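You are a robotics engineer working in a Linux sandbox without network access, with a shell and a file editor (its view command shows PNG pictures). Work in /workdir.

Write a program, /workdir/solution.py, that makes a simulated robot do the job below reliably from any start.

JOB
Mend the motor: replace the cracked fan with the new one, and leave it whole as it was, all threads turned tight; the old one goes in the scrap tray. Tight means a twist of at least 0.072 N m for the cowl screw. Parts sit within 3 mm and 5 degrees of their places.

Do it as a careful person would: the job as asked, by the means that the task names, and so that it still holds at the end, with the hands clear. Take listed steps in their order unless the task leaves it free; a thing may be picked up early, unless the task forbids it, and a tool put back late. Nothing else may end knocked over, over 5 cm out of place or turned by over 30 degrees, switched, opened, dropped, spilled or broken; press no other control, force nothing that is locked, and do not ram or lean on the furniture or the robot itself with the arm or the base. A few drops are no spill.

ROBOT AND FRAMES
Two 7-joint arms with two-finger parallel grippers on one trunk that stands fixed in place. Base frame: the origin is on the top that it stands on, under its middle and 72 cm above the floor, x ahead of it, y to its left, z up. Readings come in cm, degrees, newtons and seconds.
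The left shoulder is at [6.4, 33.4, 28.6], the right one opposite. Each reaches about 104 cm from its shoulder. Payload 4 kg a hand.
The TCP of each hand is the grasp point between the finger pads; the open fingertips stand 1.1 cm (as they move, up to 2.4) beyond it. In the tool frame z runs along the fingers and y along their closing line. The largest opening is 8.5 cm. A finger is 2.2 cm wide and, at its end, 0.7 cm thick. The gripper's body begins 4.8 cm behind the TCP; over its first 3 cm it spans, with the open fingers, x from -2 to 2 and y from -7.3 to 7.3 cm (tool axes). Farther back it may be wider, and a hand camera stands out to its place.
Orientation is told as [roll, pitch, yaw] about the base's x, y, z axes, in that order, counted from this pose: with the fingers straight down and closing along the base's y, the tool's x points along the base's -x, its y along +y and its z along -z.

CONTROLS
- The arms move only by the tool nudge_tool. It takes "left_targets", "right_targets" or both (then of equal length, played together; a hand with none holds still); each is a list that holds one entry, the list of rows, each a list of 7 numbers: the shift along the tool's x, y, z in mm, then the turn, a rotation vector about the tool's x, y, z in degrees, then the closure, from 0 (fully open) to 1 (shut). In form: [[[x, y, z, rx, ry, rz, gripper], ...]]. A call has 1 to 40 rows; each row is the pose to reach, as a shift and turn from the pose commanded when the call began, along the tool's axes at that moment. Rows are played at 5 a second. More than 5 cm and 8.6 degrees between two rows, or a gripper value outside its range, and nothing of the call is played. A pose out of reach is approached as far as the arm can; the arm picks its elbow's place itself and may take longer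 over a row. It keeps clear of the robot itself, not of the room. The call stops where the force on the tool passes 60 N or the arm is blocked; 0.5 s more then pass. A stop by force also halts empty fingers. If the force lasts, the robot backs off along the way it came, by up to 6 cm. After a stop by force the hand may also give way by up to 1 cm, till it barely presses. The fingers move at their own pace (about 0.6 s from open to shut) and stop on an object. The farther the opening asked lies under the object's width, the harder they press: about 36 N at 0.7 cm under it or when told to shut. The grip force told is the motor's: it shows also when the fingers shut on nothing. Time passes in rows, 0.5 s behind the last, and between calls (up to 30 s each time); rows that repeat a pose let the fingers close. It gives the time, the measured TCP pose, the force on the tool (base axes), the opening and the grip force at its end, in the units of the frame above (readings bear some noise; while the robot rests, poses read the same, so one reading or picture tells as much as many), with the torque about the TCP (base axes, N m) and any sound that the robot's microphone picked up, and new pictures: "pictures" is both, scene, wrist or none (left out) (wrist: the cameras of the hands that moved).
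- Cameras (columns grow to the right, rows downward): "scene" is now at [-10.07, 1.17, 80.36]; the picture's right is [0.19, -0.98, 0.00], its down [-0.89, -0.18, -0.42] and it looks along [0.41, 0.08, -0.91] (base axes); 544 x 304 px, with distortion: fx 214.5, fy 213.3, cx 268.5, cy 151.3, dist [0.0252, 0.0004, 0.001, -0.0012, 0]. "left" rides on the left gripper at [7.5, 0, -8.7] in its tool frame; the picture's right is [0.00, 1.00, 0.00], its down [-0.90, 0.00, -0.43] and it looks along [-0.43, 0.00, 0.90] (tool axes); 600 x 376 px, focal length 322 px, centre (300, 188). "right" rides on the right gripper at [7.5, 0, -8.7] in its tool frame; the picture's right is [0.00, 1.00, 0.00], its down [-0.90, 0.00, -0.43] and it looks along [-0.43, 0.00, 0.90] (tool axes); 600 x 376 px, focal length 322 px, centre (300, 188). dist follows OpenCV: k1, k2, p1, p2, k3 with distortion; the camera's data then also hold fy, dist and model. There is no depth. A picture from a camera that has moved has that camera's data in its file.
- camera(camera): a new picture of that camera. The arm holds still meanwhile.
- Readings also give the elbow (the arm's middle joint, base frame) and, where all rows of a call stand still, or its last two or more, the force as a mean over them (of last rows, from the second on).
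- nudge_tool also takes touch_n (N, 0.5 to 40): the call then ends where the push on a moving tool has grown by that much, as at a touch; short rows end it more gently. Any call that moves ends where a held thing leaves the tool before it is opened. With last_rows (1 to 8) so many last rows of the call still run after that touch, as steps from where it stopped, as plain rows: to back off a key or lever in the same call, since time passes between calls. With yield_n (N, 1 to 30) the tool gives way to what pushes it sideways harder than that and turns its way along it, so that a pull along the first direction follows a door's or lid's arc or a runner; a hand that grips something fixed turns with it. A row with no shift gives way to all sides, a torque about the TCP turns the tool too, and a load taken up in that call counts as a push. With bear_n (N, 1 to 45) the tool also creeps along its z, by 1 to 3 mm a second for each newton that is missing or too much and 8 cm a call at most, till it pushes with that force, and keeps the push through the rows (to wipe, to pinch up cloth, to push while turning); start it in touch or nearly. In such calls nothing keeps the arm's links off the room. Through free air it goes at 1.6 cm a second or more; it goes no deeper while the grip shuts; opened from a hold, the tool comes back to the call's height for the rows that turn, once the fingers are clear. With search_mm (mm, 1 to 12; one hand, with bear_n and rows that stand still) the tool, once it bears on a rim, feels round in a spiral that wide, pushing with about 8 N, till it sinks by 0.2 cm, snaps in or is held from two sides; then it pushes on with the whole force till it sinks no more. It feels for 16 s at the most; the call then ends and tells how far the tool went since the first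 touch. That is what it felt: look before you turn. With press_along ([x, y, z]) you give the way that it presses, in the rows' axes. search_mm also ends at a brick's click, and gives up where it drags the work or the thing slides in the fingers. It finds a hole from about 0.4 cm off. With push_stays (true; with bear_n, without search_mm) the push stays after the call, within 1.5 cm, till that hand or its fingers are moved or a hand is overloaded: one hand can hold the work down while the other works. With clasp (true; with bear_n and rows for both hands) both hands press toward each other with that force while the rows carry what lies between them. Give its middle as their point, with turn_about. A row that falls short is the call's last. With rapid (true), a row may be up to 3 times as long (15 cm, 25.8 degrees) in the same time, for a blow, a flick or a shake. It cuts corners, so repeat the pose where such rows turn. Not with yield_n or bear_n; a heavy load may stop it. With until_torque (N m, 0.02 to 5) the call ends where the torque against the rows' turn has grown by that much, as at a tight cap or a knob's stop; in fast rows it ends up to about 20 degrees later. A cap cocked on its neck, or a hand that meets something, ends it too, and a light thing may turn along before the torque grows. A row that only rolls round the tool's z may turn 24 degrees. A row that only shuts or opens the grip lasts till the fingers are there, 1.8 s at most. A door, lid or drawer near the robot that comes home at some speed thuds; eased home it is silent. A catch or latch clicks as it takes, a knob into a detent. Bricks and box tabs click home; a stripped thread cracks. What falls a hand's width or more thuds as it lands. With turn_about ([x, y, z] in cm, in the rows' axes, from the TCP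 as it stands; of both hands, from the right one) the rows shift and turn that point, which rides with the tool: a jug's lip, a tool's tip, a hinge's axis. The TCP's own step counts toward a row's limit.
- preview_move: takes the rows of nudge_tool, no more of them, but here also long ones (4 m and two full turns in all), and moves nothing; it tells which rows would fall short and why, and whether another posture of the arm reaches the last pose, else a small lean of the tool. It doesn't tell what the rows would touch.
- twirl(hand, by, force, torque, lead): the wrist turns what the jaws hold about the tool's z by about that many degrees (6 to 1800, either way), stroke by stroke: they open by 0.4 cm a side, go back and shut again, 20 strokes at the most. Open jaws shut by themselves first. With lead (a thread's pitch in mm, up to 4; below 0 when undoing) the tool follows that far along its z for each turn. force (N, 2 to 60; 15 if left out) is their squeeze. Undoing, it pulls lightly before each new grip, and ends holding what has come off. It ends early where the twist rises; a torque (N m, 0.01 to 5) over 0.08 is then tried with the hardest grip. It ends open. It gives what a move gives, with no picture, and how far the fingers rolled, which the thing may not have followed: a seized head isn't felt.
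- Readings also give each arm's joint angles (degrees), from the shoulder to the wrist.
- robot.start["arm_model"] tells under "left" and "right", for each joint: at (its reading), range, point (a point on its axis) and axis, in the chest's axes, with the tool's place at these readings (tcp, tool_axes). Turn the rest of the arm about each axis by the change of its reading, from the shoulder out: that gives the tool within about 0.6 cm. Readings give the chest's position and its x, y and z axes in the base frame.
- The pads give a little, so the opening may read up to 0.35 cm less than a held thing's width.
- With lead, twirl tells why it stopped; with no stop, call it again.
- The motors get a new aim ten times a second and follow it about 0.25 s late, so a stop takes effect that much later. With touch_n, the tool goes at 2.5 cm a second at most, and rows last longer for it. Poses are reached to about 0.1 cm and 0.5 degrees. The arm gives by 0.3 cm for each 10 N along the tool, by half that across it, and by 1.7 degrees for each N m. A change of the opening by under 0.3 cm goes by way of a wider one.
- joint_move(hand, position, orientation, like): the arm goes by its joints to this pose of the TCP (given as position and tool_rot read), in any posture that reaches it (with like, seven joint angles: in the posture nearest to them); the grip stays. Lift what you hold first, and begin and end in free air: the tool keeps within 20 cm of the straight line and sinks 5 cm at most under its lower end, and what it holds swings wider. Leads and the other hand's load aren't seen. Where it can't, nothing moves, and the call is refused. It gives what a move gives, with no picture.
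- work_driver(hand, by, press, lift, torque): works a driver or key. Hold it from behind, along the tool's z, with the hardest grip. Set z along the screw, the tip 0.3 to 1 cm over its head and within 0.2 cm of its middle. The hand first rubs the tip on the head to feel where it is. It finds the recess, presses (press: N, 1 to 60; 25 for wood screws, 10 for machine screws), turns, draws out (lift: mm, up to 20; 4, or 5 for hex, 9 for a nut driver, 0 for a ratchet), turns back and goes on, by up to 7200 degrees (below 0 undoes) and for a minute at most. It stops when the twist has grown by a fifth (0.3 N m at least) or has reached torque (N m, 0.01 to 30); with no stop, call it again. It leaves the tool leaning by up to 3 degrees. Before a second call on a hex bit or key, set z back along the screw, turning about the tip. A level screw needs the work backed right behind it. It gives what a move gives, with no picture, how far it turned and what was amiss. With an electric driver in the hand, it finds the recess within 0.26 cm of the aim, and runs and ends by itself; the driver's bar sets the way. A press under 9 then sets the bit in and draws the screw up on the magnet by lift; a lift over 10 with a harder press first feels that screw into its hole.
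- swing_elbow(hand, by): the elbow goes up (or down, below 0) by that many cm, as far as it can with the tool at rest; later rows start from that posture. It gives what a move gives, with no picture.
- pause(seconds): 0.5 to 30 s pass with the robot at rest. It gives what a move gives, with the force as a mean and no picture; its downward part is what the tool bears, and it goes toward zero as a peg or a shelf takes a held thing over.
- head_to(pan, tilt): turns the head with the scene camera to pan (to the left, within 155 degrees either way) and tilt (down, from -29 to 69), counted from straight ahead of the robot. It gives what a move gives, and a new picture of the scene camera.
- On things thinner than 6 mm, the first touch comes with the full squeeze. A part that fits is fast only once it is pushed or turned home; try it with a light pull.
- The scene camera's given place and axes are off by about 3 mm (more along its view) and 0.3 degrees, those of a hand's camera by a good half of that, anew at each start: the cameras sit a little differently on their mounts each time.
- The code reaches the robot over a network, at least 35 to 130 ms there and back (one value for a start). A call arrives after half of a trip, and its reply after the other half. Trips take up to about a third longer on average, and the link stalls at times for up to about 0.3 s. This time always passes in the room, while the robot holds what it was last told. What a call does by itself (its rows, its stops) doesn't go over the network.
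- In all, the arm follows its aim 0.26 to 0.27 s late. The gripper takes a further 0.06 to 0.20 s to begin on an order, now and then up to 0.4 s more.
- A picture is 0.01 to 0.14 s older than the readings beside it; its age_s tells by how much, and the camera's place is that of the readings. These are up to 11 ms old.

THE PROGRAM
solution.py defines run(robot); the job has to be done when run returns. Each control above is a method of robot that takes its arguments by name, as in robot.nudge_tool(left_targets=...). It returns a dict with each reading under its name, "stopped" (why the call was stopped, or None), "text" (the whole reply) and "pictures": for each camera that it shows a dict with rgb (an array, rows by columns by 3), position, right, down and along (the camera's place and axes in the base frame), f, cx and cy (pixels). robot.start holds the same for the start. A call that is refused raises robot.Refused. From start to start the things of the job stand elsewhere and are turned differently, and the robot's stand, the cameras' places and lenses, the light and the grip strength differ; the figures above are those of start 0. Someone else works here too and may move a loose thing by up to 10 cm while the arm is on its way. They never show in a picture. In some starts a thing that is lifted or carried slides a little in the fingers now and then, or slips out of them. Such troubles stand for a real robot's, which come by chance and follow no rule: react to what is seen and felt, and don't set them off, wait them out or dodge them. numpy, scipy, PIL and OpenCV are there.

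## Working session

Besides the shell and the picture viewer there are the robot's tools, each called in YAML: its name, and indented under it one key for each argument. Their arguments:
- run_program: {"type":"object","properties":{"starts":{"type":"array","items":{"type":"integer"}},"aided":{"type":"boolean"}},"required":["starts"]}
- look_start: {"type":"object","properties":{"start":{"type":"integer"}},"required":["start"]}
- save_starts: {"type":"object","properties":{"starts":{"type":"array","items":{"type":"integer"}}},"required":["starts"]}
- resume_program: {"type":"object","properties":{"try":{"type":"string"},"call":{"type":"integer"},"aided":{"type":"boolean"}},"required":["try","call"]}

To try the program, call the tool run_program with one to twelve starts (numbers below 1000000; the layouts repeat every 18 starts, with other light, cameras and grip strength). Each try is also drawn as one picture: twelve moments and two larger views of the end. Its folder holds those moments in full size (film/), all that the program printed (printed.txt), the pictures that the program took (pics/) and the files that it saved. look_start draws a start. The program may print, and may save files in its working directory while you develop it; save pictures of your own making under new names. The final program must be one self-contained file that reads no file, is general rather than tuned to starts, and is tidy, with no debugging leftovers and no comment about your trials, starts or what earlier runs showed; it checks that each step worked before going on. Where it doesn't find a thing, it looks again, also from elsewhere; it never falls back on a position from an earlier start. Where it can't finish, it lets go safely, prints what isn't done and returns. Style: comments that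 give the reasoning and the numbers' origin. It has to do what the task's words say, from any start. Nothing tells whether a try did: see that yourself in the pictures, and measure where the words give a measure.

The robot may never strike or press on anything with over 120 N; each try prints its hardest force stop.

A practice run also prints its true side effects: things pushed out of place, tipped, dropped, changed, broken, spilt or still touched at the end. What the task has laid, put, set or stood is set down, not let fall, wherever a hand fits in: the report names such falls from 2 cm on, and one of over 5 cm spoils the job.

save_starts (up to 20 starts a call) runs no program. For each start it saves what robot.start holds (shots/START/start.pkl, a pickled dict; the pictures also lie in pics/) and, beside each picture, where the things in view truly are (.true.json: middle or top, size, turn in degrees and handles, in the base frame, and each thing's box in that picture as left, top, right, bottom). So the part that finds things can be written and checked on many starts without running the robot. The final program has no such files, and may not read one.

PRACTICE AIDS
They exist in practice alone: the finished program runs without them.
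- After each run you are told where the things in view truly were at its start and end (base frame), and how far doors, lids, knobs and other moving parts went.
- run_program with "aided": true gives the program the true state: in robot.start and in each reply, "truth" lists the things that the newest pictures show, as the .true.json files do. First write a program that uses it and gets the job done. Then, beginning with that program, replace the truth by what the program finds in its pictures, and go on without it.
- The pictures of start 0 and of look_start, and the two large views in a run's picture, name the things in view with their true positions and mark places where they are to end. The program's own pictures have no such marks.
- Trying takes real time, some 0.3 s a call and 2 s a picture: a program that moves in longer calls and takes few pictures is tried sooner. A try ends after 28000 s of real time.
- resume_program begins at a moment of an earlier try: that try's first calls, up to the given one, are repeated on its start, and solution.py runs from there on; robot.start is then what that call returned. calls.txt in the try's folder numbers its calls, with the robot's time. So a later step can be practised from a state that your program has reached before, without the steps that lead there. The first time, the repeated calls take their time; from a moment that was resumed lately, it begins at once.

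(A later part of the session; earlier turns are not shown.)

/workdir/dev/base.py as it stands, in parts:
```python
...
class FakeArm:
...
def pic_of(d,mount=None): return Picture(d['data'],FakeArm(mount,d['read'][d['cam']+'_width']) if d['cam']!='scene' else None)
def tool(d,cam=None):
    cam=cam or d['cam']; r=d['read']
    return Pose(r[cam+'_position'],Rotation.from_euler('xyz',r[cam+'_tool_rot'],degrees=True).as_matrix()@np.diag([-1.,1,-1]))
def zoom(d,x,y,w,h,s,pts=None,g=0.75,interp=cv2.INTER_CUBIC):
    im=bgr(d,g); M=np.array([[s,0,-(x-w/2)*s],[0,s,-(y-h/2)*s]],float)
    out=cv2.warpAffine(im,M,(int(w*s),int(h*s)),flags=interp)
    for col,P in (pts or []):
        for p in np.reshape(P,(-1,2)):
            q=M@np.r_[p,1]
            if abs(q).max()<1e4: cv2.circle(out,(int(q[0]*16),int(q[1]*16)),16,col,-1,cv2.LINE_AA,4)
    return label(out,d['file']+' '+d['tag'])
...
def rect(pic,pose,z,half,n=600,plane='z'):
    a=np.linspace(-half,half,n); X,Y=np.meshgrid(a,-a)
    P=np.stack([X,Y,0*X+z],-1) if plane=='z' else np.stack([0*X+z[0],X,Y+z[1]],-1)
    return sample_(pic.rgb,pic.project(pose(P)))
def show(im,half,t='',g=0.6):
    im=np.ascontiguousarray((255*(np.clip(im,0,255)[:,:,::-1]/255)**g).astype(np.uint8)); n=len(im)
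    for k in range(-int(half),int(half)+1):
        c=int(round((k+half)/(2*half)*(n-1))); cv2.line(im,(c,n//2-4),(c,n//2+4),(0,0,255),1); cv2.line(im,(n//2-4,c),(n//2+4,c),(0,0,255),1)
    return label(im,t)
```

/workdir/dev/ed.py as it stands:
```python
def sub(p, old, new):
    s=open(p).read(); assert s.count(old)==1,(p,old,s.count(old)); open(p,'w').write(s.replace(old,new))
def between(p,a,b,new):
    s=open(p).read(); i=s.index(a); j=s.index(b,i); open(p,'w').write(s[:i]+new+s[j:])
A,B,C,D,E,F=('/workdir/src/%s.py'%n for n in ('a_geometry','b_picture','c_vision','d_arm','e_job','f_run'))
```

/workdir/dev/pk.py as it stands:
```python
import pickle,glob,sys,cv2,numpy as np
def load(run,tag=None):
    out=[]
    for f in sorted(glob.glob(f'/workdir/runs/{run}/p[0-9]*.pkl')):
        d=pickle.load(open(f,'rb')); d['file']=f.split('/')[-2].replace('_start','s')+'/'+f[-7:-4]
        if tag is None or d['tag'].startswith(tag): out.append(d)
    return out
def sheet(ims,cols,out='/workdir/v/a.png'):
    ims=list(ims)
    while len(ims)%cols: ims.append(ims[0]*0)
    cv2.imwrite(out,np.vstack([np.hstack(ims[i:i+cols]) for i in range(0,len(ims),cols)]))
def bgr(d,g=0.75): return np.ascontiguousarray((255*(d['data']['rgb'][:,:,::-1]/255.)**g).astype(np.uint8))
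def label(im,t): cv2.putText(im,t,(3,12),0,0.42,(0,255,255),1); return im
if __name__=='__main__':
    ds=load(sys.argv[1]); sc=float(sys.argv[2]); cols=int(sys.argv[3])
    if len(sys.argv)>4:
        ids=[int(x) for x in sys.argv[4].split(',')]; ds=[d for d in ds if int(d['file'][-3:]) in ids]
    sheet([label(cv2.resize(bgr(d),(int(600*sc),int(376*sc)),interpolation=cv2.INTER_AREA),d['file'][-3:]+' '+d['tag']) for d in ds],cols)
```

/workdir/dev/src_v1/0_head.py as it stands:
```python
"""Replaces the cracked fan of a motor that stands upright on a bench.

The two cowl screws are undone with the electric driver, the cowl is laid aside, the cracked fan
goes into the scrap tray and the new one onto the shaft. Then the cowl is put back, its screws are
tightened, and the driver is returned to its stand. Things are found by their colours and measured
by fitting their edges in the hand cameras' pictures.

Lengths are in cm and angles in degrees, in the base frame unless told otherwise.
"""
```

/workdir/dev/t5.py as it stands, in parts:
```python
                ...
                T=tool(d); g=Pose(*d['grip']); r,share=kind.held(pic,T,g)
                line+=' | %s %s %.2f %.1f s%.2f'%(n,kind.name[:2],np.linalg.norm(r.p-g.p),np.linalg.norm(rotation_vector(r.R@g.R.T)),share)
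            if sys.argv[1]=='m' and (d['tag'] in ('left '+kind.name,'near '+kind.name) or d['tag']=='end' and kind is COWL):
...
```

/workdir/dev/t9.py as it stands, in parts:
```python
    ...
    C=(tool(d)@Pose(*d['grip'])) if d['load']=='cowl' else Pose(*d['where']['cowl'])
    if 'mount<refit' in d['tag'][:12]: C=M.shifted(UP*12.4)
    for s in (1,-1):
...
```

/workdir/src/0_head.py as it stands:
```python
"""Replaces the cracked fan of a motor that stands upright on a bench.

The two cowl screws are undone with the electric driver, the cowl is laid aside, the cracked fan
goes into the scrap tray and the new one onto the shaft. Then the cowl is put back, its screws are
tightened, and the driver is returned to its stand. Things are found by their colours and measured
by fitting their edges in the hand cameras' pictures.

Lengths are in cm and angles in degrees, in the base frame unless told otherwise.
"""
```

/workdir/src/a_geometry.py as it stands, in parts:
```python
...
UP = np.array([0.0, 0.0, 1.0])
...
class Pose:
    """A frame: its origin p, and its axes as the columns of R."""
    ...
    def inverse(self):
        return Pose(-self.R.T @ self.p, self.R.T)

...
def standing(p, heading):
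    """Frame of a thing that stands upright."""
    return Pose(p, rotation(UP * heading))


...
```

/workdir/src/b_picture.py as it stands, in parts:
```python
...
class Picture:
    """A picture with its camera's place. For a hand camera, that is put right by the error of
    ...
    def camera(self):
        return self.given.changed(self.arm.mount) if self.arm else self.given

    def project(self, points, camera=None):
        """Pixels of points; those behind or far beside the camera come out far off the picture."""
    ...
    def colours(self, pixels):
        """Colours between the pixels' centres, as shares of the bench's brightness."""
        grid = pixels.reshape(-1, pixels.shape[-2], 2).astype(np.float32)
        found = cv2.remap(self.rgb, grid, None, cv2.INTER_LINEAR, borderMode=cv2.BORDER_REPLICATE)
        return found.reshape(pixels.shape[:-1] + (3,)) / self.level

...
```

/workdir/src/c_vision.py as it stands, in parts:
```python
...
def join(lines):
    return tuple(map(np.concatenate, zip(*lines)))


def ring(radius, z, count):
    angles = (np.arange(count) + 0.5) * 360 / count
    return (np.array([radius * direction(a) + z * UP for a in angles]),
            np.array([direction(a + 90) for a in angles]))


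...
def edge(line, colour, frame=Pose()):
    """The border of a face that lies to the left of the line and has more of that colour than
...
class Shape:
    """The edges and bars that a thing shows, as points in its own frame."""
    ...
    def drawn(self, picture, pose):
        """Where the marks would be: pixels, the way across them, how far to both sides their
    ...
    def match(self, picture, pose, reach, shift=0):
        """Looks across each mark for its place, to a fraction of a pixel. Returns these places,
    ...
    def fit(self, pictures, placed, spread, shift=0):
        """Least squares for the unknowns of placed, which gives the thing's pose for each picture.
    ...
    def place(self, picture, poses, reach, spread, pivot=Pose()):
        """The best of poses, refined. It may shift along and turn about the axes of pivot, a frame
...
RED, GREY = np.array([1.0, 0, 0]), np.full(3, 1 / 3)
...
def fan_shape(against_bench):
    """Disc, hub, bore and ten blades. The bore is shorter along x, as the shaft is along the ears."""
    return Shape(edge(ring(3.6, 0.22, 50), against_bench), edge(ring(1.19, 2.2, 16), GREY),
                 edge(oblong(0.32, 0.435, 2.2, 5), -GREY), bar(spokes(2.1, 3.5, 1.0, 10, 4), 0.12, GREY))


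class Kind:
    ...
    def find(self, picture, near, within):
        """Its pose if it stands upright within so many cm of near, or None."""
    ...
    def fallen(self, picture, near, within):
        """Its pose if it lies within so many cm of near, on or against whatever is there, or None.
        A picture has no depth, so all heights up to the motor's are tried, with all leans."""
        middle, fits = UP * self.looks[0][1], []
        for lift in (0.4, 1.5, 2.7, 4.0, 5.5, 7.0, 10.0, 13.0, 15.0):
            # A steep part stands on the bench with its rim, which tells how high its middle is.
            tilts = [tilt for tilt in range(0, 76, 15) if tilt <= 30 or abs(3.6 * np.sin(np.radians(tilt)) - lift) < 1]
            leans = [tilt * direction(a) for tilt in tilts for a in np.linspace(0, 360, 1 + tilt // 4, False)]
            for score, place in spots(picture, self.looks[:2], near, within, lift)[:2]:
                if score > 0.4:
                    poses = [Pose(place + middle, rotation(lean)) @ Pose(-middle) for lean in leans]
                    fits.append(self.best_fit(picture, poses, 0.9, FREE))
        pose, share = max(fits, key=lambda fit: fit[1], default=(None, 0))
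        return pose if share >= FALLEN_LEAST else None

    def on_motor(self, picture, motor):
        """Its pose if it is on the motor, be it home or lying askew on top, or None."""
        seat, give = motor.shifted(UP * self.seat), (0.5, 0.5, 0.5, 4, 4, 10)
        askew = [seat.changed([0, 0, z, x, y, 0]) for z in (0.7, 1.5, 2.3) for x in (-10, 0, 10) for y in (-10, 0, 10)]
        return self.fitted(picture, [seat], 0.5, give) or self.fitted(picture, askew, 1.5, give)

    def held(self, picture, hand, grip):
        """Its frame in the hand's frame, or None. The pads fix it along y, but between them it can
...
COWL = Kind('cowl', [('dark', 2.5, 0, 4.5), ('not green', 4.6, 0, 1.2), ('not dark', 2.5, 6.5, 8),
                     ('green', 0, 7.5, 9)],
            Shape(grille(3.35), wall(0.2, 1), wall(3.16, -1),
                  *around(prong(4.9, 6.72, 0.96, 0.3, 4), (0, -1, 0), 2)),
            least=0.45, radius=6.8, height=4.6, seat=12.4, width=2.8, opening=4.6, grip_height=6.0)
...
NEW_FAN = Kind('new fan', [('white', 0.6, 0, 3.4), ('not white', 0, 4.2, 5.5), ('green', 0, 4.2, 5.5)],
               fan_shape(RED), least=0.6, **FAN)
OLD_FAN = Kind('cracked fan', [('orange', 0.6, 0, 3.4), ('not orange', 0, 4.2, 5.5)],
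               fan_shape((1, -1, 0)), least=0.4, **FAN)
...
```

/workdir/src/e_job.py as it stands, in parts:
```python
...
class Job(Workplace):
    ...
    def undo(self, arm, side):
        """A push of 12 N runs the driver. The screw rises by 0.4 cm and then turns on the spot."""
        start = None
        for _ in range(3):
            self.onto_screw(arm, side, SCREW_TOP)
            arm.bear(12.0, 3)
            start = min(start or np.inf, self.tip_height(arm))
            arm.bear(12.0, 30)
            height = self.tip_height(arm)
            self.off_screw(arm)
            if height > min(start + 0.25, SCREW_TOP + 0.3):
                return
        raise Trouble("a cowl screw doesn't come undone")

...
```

```bash
cd /workdir; cut -c1-170 runs/028_start33/log.txt | head -60; sed -n 88,100p runs/027_start33/calls.txt | cut -c1-80; head -3 runs/028_start33/calls.txt; python3 dev/pk.py 028_start33 0.6 4 101,102,103,104,105,106,107,108
```

```text
101 186s l check_grip<restore [26.1 44.6 22.7] q [-11  -5  18 127   2  58   1]
    held cracked fan: None (2.3s)
DROP from [66.9 58.9  6.7]
The cracked fan slipped out of the fingers; picking it up again.
102 201s l look_down<locate<after_slip<drop_at<series<snippet [67.  58.7 28.3] q [-21  56  14  21 -12 102   3]
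    fallen cracked fan near [66.9 58.8]: None
103 205s l look_down<locate<after_slip<drop_at<series<snippet [66.9 58.9 27.8] q [-19  56  22  22 -19 102 -76]
    fallen cracked fan near [66.9 58.8]: None
104 212s l look_down<locate<after_slip<drop_at<series<snippet [66.8 58.8 28. ] q [-23  56   3  21  -3 102  81]
    fallen cracked fan near [66.9 58.8]: None
105 216s l look_down<locate<after_slip<drop_at<series<snippet [34.3 46.6 27.9] q [ -6   2  20 110  -1  68   2]
    fallen cracked fan near [34.4 46.3]: [26.33 44.64 13.3 ] h44.7 l[0.28 0.13] (18.5s)
  TRUE [26.2, 44.5, 14.0] tilt 0 | est [26.3 44.6 14.4] tilt 0
106 237s l approach<grip<take<drop_at<series<snippet [26.4 44.4 22. ] q [ -7  -4  20 128   2  56   0]
    shut 2.38
107 248s l check_grip<take<drop_at<series<snippet [26.1 44.5 21.9] q [ -8  -4  20 128   2  56   0]
    held cracked fan: [0.15 0.01 0.07] h-0.2 l[ 0.89 -1.29]
TAKEN
DROP from [60.3 48.2  6.4]
The cracked fan slipped out of the fingers; picking it up again.
108 259s l look_down<locate<after_slip<drop_at<series<snippet [60.3 48.2 28. ] q [-8 37 16 60 -9 84  6]
    fallen cracked fan near [60.3 48.2]: [60.03 49.02  2.83] h34.3 l[42.25 11.7 ] (8.6s)
  TRUE [60.2, 48.3, 3.3] tilt 43 | est [60.2 48.3  3.6] tilt 44
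109 272s l approach<grip<take<drop_at<series<snippet [60.7 47.1 11.2] q [-17  45  -5  76   4  59  86]
    shut 2.40
110 286s l check_grip<take<drop_at<series<snippet [60.9 45.8 10.4] q [-16  46  -6  77   5  58  84]
    held cracked fan: [ 0.04 -0.03  0.05] h-0.0 l[ 1.02 -0.59]
    free spot [41. 68.  0.]
111 292s l check_grip<bring<over<put_aside<take<drop_at<series<snippet [42.2 69.2  8.5] q [-31  42  24  91 -22  51  18]
    held cracked fan: [-0.08 -0.14 -0.35] h0.0 l[-4.19  1.35] (2.2s)
    stop: stopped in row 9 (left hand): the force on the tool changed by as much as was asked; the c [42.7  69.67  6.08] [-1.2  0.   0.6]
112 303s l approach<grip<take<drop_at<series<snippet [41.  68.   8.5] q [-25  42  32  95 -27  50  22]
    find cracked fan near [41.1 68. ]: [40.24 67.27  0.  ] h152.6 l[0. 0.]
113 305s l approach<grip<take<drop_at<series<snippet [40.3 67.   8.7] q [-25  41  32  98 -27  49  23]
    find cracked fan near [40.2 67.3]: [40.22 67.31  0.  ] h152.6 l[0. 0.]
    shut 2.39
114 319s l check_grip<take<drop_at<series<snippet [40.1 67.1  8.7] q [-26  40  31  98 -26  49  23]
    held cracked fan: [-0.07 -0.1   0.12] h0.2 l[-0.32 -0.04]
TAKEN
DROP from [63.4 60.   6.4]
The cracked fan slipped out of the fingers; picking it up again.
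115 332s l look_down<locate<after_slip<drop_at<series<snippet [63.4 59.7 27.8] q [-17  50  28  36 -21  97   8]
    fallen cracked fan near [63.4 60. ]: None (8.7s)
116 344s l look_down<locate<after_slip<drop_at<series<snippet [63.2 60.4 28.1] q [-15  52  41  36 -31  99 -67]
    fallen cracked fan near [63.4 60. ]: [59.64 57.89  0.01] h122.8 l[-0.55  0.47] (8.8s)
  TRUE [59.7, 58.1, 1.5] tilt 0 | est [59.7 57.9  1.1] tilt 1
117 357s l approach<grip<take<drop_at<series<snippet [59.7 57.6  8.8] q [-13  52  25  70 -22  64   6]
    shut 2.40
118 368s l check_grip<take<drop_at<series<snippet [59.7 57.9  8.9] q [-12  52  26  71 -22  63   6]
    held cracked fan: [ 0.04 -0.03  0.09] h-0.0 l[ 0.14 -0.47] (2.2s)
TAKEN
DROP from [33.9 52.6  3.1]
The cracked fan slipped out of the fingers; picking it up again.
119 382s l look_down<locate<after_slip<drop_at<series<snippet [33.8 52.4 27.9] q [ -6   6  33 106  -4  69   5]
    fallen cracked fan near [33.9 52.6]: [33.94 52.53  1.11] h126.8 l[-0.94 -0.17] (14.3s)
  TRUE [34.0, 52.6, 2.1] tilt 0 | est [33.9 52.5  2.2] tilt 1
120 398s l approach<grip<take<drop_at<series<snippet [33.6 52.6  9.8] q [-15  25  28 124 -21  36  22]
    shut 2.37
121 413s l check_grip<take<drop_at<series<snippet [33.9 52.6 10. ] q [-15  25  28 124 -21  36  20]
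    held cracked fan: [-0.04 -0.05  0.03] h-0.1 l[-0.04 -0.35]
88 178.7 s camera
89 179.8 s nudge_tool
90 180.6 s nudge_tool
91 183.9 s nudge_tool
92 185.1 s nudge_tool
93 187.4 s nudge_tool
94 188.5 s nudge_tool
95 188.6 s camera
96 192.2 s nudge_tool
97 192.3 s camera
98 195.9 s nudge_tool
99 196.0 s camera
100 197.8 s nudge_tool
1 1.4 s head_to
2 4.0 s head_to
3 5.8 s head_to
```

View /workdir/v/a.png

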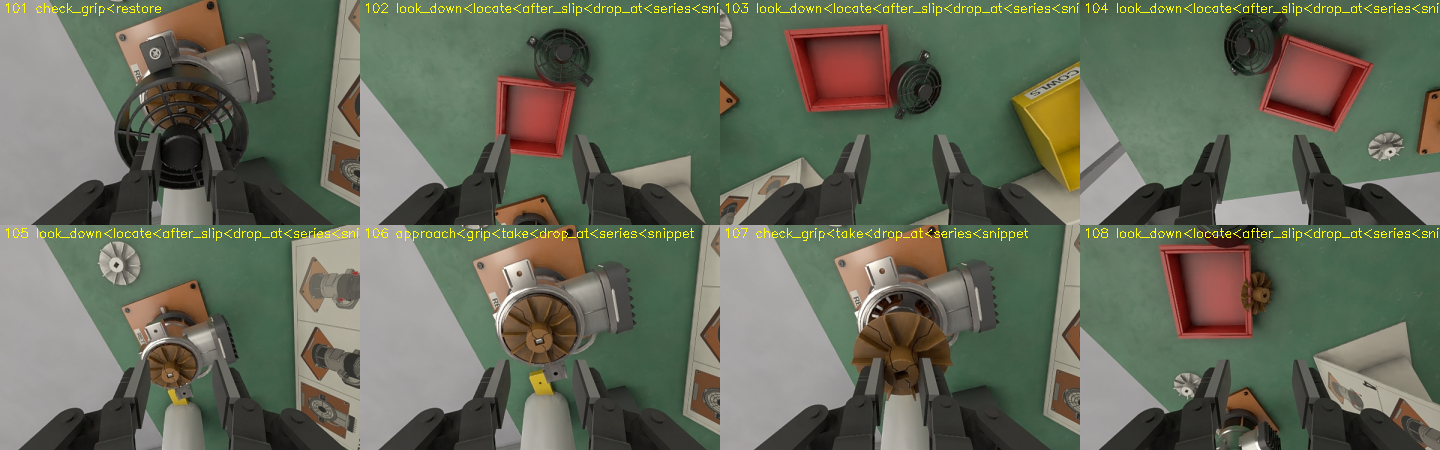

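```bash
cd /workdir; cut -c1-140 runs/028_start33/log.txt | sed -n '/DROP from .23.4/,$p' | grep -v "look_down" | head -40; cat > dev/t13.py <<'E'
from base import *
import sys
ims=[]
kind={'o':OLD_FAN,'n':NEW_FAN,'c':COWL}[sys.argv[3] if len(sys.argv)>3 else 'o']
for d in load(sys.argv[1]):
    if int(d['file'][-3:]) not in eval(sys.argv[2]) or d['cam']=='scene': continue
    pic=pic_of(d,d['mount']); near=np.array(d['read'][d['cam']+'_position'])
    FALLEN_LEAST=0
    pose=kind.fallen(pic,near,14)
    if pose is None: print(d['file'],None); continue
    _,share=kind.shape.place(pic,[pose],0,(1e-3,)*6)
    px,ac,si,sh=kind.shape.drawn(pic,pose); pl,_,wt=kind.shape.match(pic,pose,2.0); c=pic.project(pose.p)
    print(d['file'],pose.p.round(1),'tilt %.0f share %.2f shown %d'%(pose.tilt,share,sh.sum()))
    ims.append(zoom(d,c[0],c[1],140,140,2,[((0,255,0),px[wt>0.4]),((255,0,0),px[sh&(wt<=0.4)])]))
sheet(ims,5)
E
python3 dev/t13.py 028_start33 "[105,108,115,116,119,122,125,126,127,128]"
```

```text
DROP from [23.4 47.3 19. ]
    !! nudge_tool ['heard: thud, thud, thud']
The cracked fan slipped out of the fingers; picking it up again.
    on_motor cracked fan: None (4.2s)
    fallen cracked fan near [23.4 47.3]: None (14.6s)
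    on_motor cracked fan: None (3.8s)
    fallen cracked fan near [23.4 47.3]: None (19.1s)
    on_motor cracked fan: None (4.7s)
    fallen cracked fan near [23.4 47.3]: [34.25 46.66  4.8 ] h-158.7 l[-51.19  54.28] (9.2s)
  TRUE [-71.3, -5.6, -70.9] tilt 180 | est [35.  47.4  5.1] tilt 75
128 528s l approach<grip<take<drop_at<series<snippet [35.9 48.3 12.6] q [  8  24  46 123 -25  43  12]
    shut 0.01
    fallen cracked fan near [34.3 46.7]: None (15.2s)
    fallen cracked fan near [34.3 46.7]: None (16.3s)
    fallen cracked fan near [34.3 46.7]: None (8.7s)
    fallen cracked fan near [27.3 52.2]: None (16.2s)
    fallen cracked fan near [27.3 52.2]: None (15.5s)
    fallen cracked fan near [27.3 52.2]: None (13.9s)
    fallen cracked fan near [35.3 17.2]: None
    fallen cracked fan near [35.3 17.2]: None (3.0s)
    fallen cracked fan near [35.3 17.2]: None
    fallen cracked fan near [18.3 43.7]: None (9.5s)
    fallen cracked fan near [18.3 43.7]: None (17.0s)
    elbow up [-10. -21.  20. 127.   7.  74.  66.]
    !! swing_elbow ['left hand out of reach, approached as far as the arm can: row 1']
    fallen cracked fan near [18.3 43.7]: None (8.3s)
    fallen cracked fan near [23.8 36.7]: None (7.6s)
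    fallen cracked fan near [23.8 36.7]: None (9.5s)
    fallen cracked fan near [23.8 36.7]: None (10.6s)
147 784s s look_round<outlooks<guesses<locate<grip<take<drop_at<series<
148 787s s look_round<outlooks<guesses<locate<grip<take<drop_at<series<
149 789s s look_round<outlooks<guesses<locate<grip<take<drop_at<series<
    fallen cracked fan near [61.3 24.7]: None
    fallen cracked fan near [61.3 24.7]: None
    fallen cracked fan near [61.3 24.7]: None
    fallen cracked fan near [44.8 18.7]: None
    fallen cracked fan near [44.8 18.7]: None
    fallen cracked fan near [44.8 18.7]: None
    fallen cracked fan near [28.3 12.7]: None
    fallen cracked fan near [28.3 12.7]: None (2.2s)
028s33/105 [26.3 44.6 13.3] tilt 0 share 0.80 shown 114
028s33/108 [60.  49.   2.8] tilt 44 share 0.62 shown 126
028s33/115 None
028s33/116 None
028s33/119 [33.9 52.5  1.1] tilt 1 share 0.79 shown 126
028s33/122 [39.4 49.9  0.1] tilt 1 share 0.97 shown 126
028s33/125 None
028s33/126 None
028s33/127 None
028s33/128 None
```

View /workdir/v/a.png

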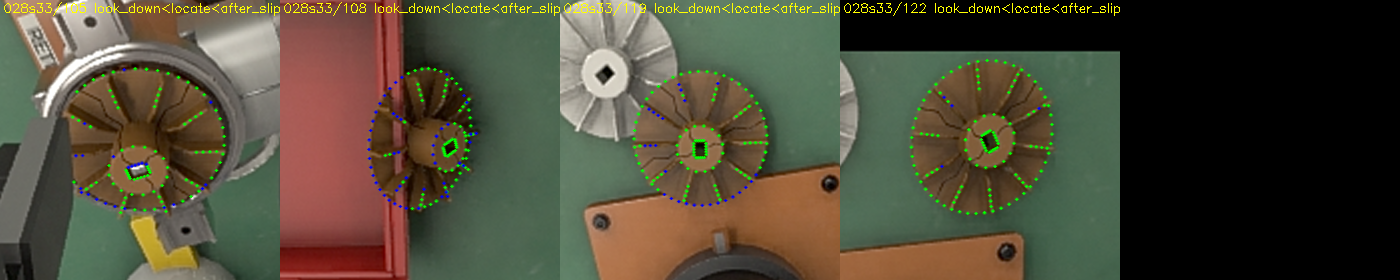

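```bash
cd /workdir; cat > dev/t14.py <<'E'
from base import *
cases=[]
for run in ['028_start33','021_start1','024_start29','022_start2','024_start20','024_start17','022_start10','024_start25','022_start6']:
    for d in load(run):
        if d['cam']=='scene' or not d['truth']: continue
        t=[t for t in d['truth'] if t['name']=='cracked fan']
        if not t or t[0].get('tilt',0)>5 or 'cowl' in d['tag'] or 'scrap' not in d['tag'] and 'slip' not in d['tag'] and 'snip' not in d['tag'] and 'drop' not in d['tag']: continue
        c=np.array(t[0]['centre']); cases.append((d,standing(c-1.1*UP,t[0]['yaw']),'held' if d['load'] else 'motor' if c[2]>13 else 'tray' if 1.3<c[2]<1.7 else 'other'))
for col in ((1,-1,0),(0.25,0.75,-1),(0.5,0.5,-1),(0,1,-1)):
    sh=fan_shape(col); R={}
    for d,p,k in cases:
        pic=pic_of(d,d['mount'])
        if sh.drawn(pic,p)[3].mean()<0.6: continue
        R.setdefault(k,[]).append(sh.place(pic,[p],8,(1,1,1,4,4,10))[1])
    print(col,{k:(len(v),round(min(v),2),round(np.median(v),2)) for k,v in R.items()})
E
python3 dev/t14.py | sed 's/np.float64//g'
```

```text
(1, -1, 0) {'motor': (10, (0.59), (0.88)), 'held': (28, (0.45), (0.64)), 'other': (11, (0.44), (0.79)), 'tray': (14, (0.45), (0.52))}
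(0.25, 0.75, -1) {'motor': (10, (0.57), (0.88)), 'held': (28, (0.45), (0.62)), 'other': (11, (0.34), (0.82)), 'tray': (14, (0.45), (0.52))}
(0.5, 0.5, -1) {'motor': (10, (0.63), (0.88)), 'held': (28, (0.45), (0.63)), 'other': (11, (0.44), (0.8)), 'tray': (14, (0.45), (0.52))}
(0, 1, -1) {'motor': (10, (0.48), (0.87)), 'held': (28, (0.41), (0.63)), 'other': (11, (0.5), (0.6)), 'tray': (14, (0.48), (0.65))}
```

```bash
cd /workdir; cat > dev/p.py <<'EOF'
from ed import *
sub(C,'''        pose, share = max(fits, key=lambda fit: fit[1], default=(None, 0))
''','''        # A fit that is seen edge-on has too few marks to be trusted.
        fits = [(pose, share) for pose, share in fits if self.shape.drawn(picture, pose)[3].mean() > 0.6]
        pose, share = max(fits, key=lambda fit: fit[1], default=(None, 0))
''')
EOF
python3 dev/p.py; cat > dev/t15.py <<'E'
from base import *
ims=[]
for run,ns in (('026_start26',(101,102,103)),('024_start16',(33,36,37)),('024_start26',(31,32,33)),('028_start33',(102,103,104))):
  for d in load(run):
    if int(d['file'][-3:]) not in ns or d['cam']=='scene': continue
    pic=pic_of(d,d['mount'])
    for t in d['truth'] or []:
        if t['name']=='cowl screw':
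            c=pic.project(np.array(t['centre'])); dist=np.linalg.norm(np.array(t['centre'])-pic.camera.p); w=322*3.6/dist
            im=zoom(d,c[0],c[1],w,w,200.5/w)[:200,:200]; cv2.putText(im,'tilt %s z %.1f d %.0f'%(t.get('tilt'),t['centre'][2],dist),(3,195),0,0.42,(0,255,255),1); ims.append(im)
sheet(ims,7)
E
python3 dev/t15.py
```

```text
(no output)
```

View /workdir/v/a.png

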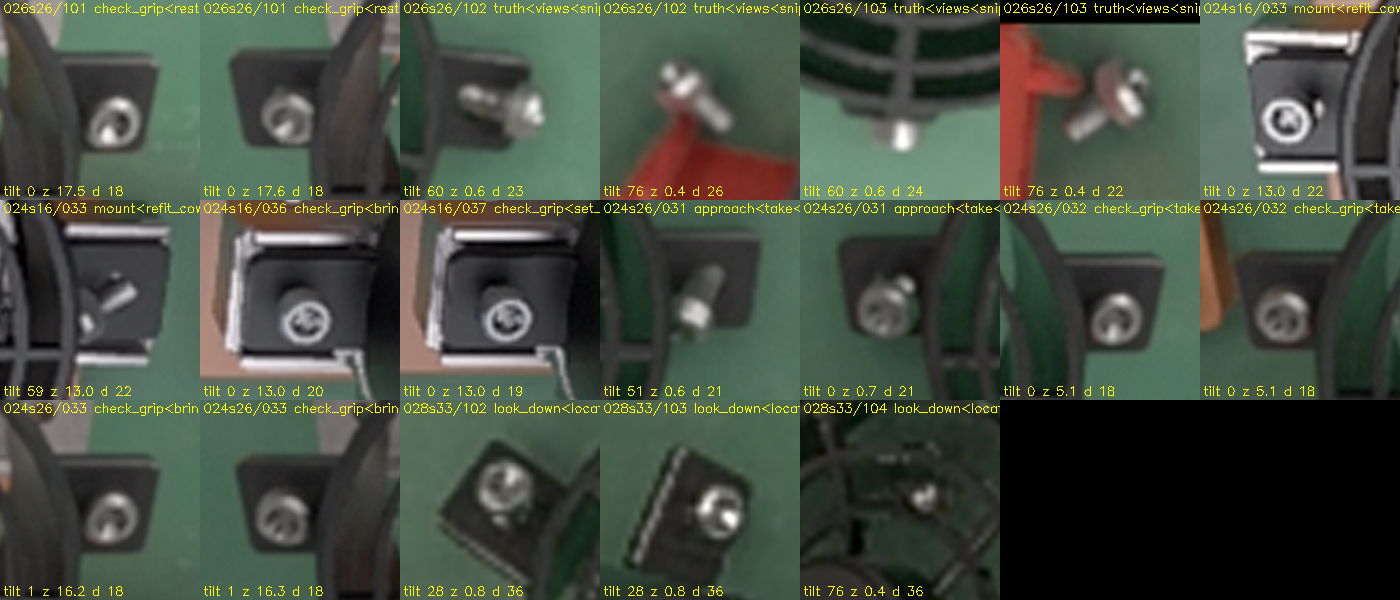

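```bash
cd /workdir; python3 - <<'E'
import pickle,glob,numpy as np
for r in sorted(glob.glob('runs/0[12][0-9]_start*')):
    out=[]; n=0
    for f in sorted(glob.glob(r+'/p0*.pkl')):
        d=pickle.load(open(f,'rb'))
        T=d.get('truth') or []
        cw=[t for t in T if t['name']=='fan cowl']
        s=[t for t in T if t['name']=='cowl screw']
        n+=len(s)
        for t in s:
            if t.get('tilt',0)>8:
                k=''
                if cw:
                    v=np.array(t['centre'])-cw[0]['centre']; k=' r%.1f'%np.hypot(*v[:2])
                out.append('%s:%d z%.1f%s'%(f[-6:-4],t['tilt'],t['centre'][2],k))
    if n: print(r[5:], ' | '.join(out[:2]+out[-2:] if len(out)>4 else out))
E
```

```text
019_start11 
019_start14 
019_start7 
020_start1 
020_start10 
020_start11 41:44 z0.6 r5.6 | 41:44 z0.6 r6.1 | 42:44 z5.6 r5.6 | 42:44 z5.7 r6.1
020_start12 
020_start2 
020_start3 
020_start4 25:51 z0.6 r5.6 | 26:51 z0.6 r5.6 | 27:51 z0.6 r5.6
020_start7 42:52 z0.6 r6.2 | 42:49 z0.6 r5.9 | 43:52 z0.6 r6.2 | 43:49 z0.6 r5.9
020_start8 
021_start0 
021_start1 
021_start4 
022_start10 31:44 z5.8 r5.5
022_start11 
022_start12 
022_start13 
022_start14 
022_start2 
022_start3 
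022_start5 
022_start6 30:51 z0.6 r5.6
022_start7 21:44 z0.6 r5.8 | 22:44 z0.6 r5.8 | 30:44 z0.6 r5.8 | 31:44 z5.6 r5.9
022_start8 21:52 z0.6 r5.6 | 22:52 z0.6 r5.6 | 28:52 z0.6 r5.6 | 31:52 z0.6 r5.6
022_start9 
024_start15 
024_start16 33:59 z13.0 r5.4 | 39:59 z13.0 r5.4
024_start17 
024_start19 
024_start20 
024_start21 
024_start22 
024_start25 21:52 z0.6 r5.5 | 22:52 z0.6 r5.5 | 29:52 z0.6 r5.5 | 32:52 z0.6 r5.5
024_start26 21:51 z0.6 r5.6 | 22:51 z0.6 r5.6 | 28:51 z0.6 r5.6 | 31:51 z0.6 r5.6
024_start28 
024_start29 
024_start30 
```

```bash
cd /workdir; cat > dev/t16.py <<'E'
from base import *
HEAD=Shape(edge(ring(0.44,0,24),GREY))
rows=[]; crops=[]
for r in sorted(glob.glob('/workdir/runs/02[124]_start*'))+['/workdir/runs/026_start26']:
    for d in load(r.split('/')[-1]):
        if d['cam']=='scene' or not d['truth']: continue
        S=[t for t in d['truth'] if t['name']=='cowl screw']
        pic=None
        if d['load']=='cowl':
            pic=pic_of(d,d['mount']); g=COWL.held(pic,tool(d),Pose(*d['grip']))
            if g is None: continue
            cowl=tool(d)@g; top=0.75; k='held'
        elif d['tag'].startswith('mount<refit'):
            pic=pic_of(d,d['mount']); cowl=COWL.on_motor(pic,Pose(*d['where']['motor'])); top=1.3; k='motor'
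        elif d['tag'].startswith('approach<take<mount<refit'):
            pic=pic_of(d,d['mount']); cowl=COWL.find(pic,d['where']['cowl'][0],3); top=1.4; k='bench'
        if pic is None or cowl is None: continue
        for side in (1,-1):
            p=cowl([side*5.8,0,top]); t=[t for t in S if np.linalg.norm(np.array(t['centre'])-p)<2]
            rows.append(dict(k=k,file=d['file'],tilt=t[0].get('tilt') if t else None,cowl=(cowl.p,cowl.R),side=side,top=top,data=d['data'],mount=d['mount'],width=d['read'][d['cam']+'_width']))
pickle.dump(rows,open('/workdir/dev/heads.pkl','wb')); print(len(rows))
E
time python3 dev/t16.py
cat > dev/t17.py <<'E'
from base import *
rows=pickle.load(open('/workdir/dev/heads.pkl','rb'))
HEAD=Shape(edge(ring(0.44,0,24),GREY)); out=[]
for r in rows:
    pic=Picture(r['data'],FakeArm(r['mount'],r['width'])); cowl=Pose(*r['cowl']); want=cowl@Pose([r['side']*5.8,0,r['top']])
    pose,share=HEAD.place(pic,[want],3,(0.15,0.15,0,0,0,0)); off=(want.inverse()@pose).p
    r['share'],r['off'],r['pic'],r['want']=share,off,pic,want
for k in ('held','motor','bench'):
    up=[r for r in rows if r['k']==k and r['tilt'] is not None and r['tilt']<12]; bad=[r for r in rows if r['k']==k and (r['tilt'] or 0)>=12]
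    print(k,len(up),'share',np.sort([r['share'] for r in up])[[0,1,2,5,len(up)//2]],'off',np.sort([np.linalg.norm(r['off']) for r in up])[[len(up)//2,-3,-2,-1]], 'unlisted',sum(r['tilt'] is None for r in rows if r['k']==k))
    print('   bad',[(r['tilt'],round(float(r['share']),2),round(float(np.linalg.norm(r['off'])),2)) for r in bad])
sel=sorted([r for r in rows if r['tilt'] is not None and r['tilt']<12],key=lambda r:r['share'])[:14]+[r for r in rows if (r['tilt'] or 0)>=12][:14]
ims=[]
for r in sel:
    im=show(rect(r['pic'],r['want'],0,1.5,200),1.5,'%s %s %.2f'%(r['k'],r['tilt'],r['share'])); cv2.circle(im,(100,100),30,(0,255,0),1); ims.append(im)
sheet(ims,7)
E
python3 dev/t17.py
```

```text
318
held 212 share [0.125 0.15  0.182 0.292 0.65 ] off [0.117 0.3   0.305 0.312] unlisted 0
   bad [(44, 0.25, 0.22), (44, 0.25, 0.22)]
motor 51 share [0.542 0.75  0.792 0.833 0.917] off [0.072 0.199 0.214 0.234] unlisted 0
   bad [(59, 0.46, 0.13)]
bench 47 share [0.583 0.625 0.625 0.667 0.833] off [0.104 0.18  0.186 0.206] unlisted 0
   bad [(51, 0.29, 0.15), (44, 0.29, 0.15), (52, 0.21, 0.29), (52, 0.29, 0.34), (51, 0.42, 0.29)]
real	1m9.019s
user	1m8.063s
sys	0m4.027s
```

View /workdir/v/a.png

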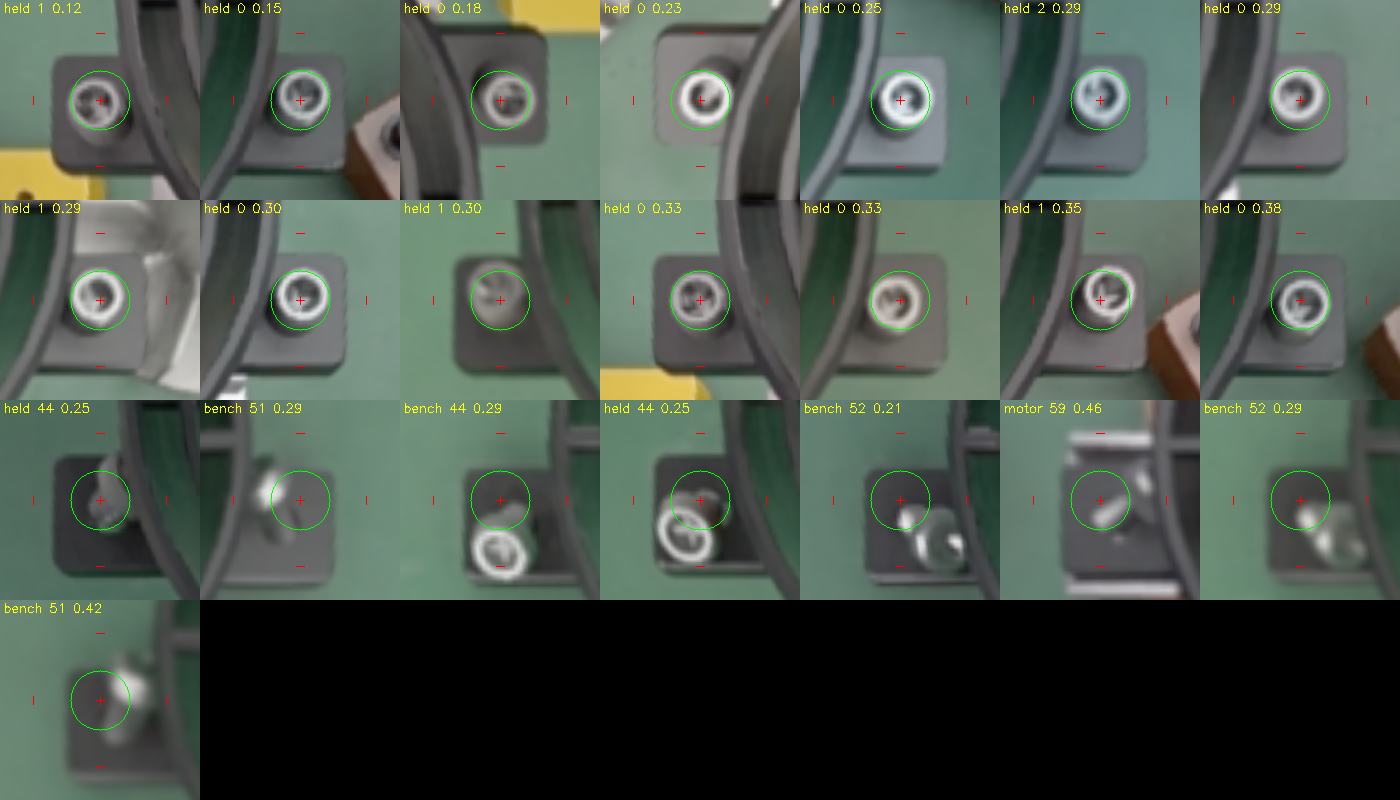

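```bash
cd /workdir; cat > dev/t17.py <<'E'
from base import *
rows=pickle.load(open('/workdir/dev/heads.pkl','rb'))
for r in rows:
    r['pic']=Picture(r['data'],FakeArm(r['mount'],r['width'])); r['want']=Pose(*r['cowl'])@Pose([r['side']*5.8,0,r['top']])
def m_edge(rad):
    H=Shape(edge(ring(rad,0,24),GREY))
    return lambda r:H.place(r['pic'],[r['want']],3,(0.15,0.15,0,0,0,0))[1]
def m_ratio(a,b,q,sh=0.2):
    def f(r):
        s=np.arange(-sh,sh+.01,0.05); S=np.stack(np.meshgrid(s,s,[0]),-1).reshape(-1,1,3)
        I=[r['pic'].colours(r['pic'].project(r['want'](S+ring(x,0,24)[0]))).mean(-1) for x in (a,b)]
        return np.quantile(np.log((I[0]+.02)/(I[1]+.02)),q,axis=1).max()
    return f
for name,m in [('e.38',m_edge(.38)),('e.40',m_edge(.40))]+[('r%s %s %s'%(a,b,q),m_ratio(a,b,q)) for a in (0.3,) for b in (0.52,0.62) for q in (0.2,0.3,0.4)]:
    v=np.array([m(r) for r in rows]); s=name
    for k in ('held','motor','bench'):
        up=np.sort([x for x,r in zip(v,rows) if r['k']==k and r['tilt']<12]); bad=[x for x,r in zip(v,rows) if r['k']==k and r['tilt']>=12]
        s+=' | %s %s bad %.2f'%(k,up[[0,1,3,10]].round(2),max(bad))
    print(s)
E
python3 dev/t17.py
```

```text
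e.38 | held [0.29 0.33 0.33 0.45] bad 0.46 | motor [0.38 0.38 0.54 0.67] bad 0.38 | bench [0.29 0.42 0.46 0.58] bad 0.38
e.40 | held [0.46 0.46 0.5  0.54] bad 0.46 | motor [0.62 0.67 0.71 0.83] bad 0.38 | bench [0.38 0.5  0.58 0.67] bad 0.38
r0.3 0.52 0.2 | held [0.52 0.53 0.56 0.6 ] bad 0.29 | motor [0.46 0.49 0.57 0.66] bad 0.00 | bench [0.29 0.34 0.35 0.54] bad -0.01
r0.3 0.52 0.3 | held [0.59 0.6  0.62 0.68] bad 0.63 | motor [0.54 0.58 0.62 0.74] bad 0.03 | bench [0.42 0.42 0.53 0.59] bad 0.05
r0.3 0.52 0.4 | held [0.62 0.62 0.68 0.78] bad 0.75 | motor [0.58 0.64 0.72 0.82] bad 0.08 | bench [0.56 0.64 0.67 0.79] bad 0.12
r0.3 0.62 0.2 | held [0.27 0.31 0.37 0.48] bad 0.41 | motor [0.43 0.48 0.49 0.64] bad 0.01 | bench [0.16 0.39 0.41 0.58] bad -0.01
r0.3 0.62 0.3 | held [0.43 0.46 0.59 0.63] bad 0.46 | motor [0.63 0.69 0.7  0.8 ] bad 0.11 | bench [0.56 0.64 0.73 0.79] bad 0.00
r0.3 0.62 0.4 | held [0.56 0.63 0.69 0.76] bad 0.61 | motor [0.66 0.73 0.78 0.85] bad 0.18 | bench [0.76 0.8  0.82 0.9 ] bad 0.28
```

```bash
cd /workdir; ls; ls dev src runs | head -120; wc -l src/*; cat dev/mk.sh
```

```text
dev
pics
runs
shots
solution.py
src
start0
v
dev:
base.py
bundle.py
cal.pkl
crop.py
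ed.py
geo.py
heads.pkl
kin.py
lib0.py
log.py
lr.sh
m1.py
m2.py
m3.py
mk.sh
mkres.sh
odd.py
old_aided_solution.py
p.py
pk.py
res.py
s1.py
s2.py
s3.py
shapes.py
sheet.py
src_v1
stub.py
t1.py
t10.py
t11.py
t12.py
t13.py
t14.py
t15.py
t16.py
t17.py
t2.py
t3.py
t4.py
t5.py
t6.py
t7.py
t8.py
t9.py
v1.py
v2.py
v3.py
v4.py
v5.py
v6.py
v7.py
v8.py
v9.py

runs:
002_start1
003_start0
004_start0
005_start0
006_start0
007_start0
008_start0
009_start0
010_start0
010_start18
010_start36
010_start54
011_start0
011_start108
011_start126
011_start18
011_start36
011_start54
011_start72
011_start90
012_start0
012_start36
013_start0
014_start0
015_start0
016_start0
017_start0
017_start108
017_start126
017_start18
017_start36
017_start54
017_start72
017_start90
019_start11
019_start14
019_start7
020_start1
020_start10
020_start11
020_start12
020_start2
020_start3
020_start4
020_start7
020_start8
021_start0
021_start1
021_start4
022_start10
022_start11
022_start12
022_start13
022_start14
022_start2
022_start3
022_start5
022_start6
022_start7
022_start8
022_start9
023_start3
024_start15
    9 src/0_head.py
  100 src/a_geometry.py
  137 src/b_picture.py
  312 src/c_vision.py
  221 src/d_arm.py
  609 src/e_job.py
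   19 src/f_run.py
 1407 total
#!/bin/bash
cd /workdir
cat src/0_head.py src/a_geometry.py src/b_picture.py src/c_vision.py src/d_arm.py src/e_job.py src/f_run.py > solution.py
[ "$1" = final ] || cat dev/log.py >> solution.py
python3 -c "
import ast,sys
ast.parse(open('solution.py').read())
import importlib.util as u
s=u.spec_from_file_location('solution','solution.py'); m=u.module_from_spec(s); s.loader.exec_module(m); print('ok')"
python3 -m pyflakes solution.py 2>/dev/null | head
wc -l solution.py
```

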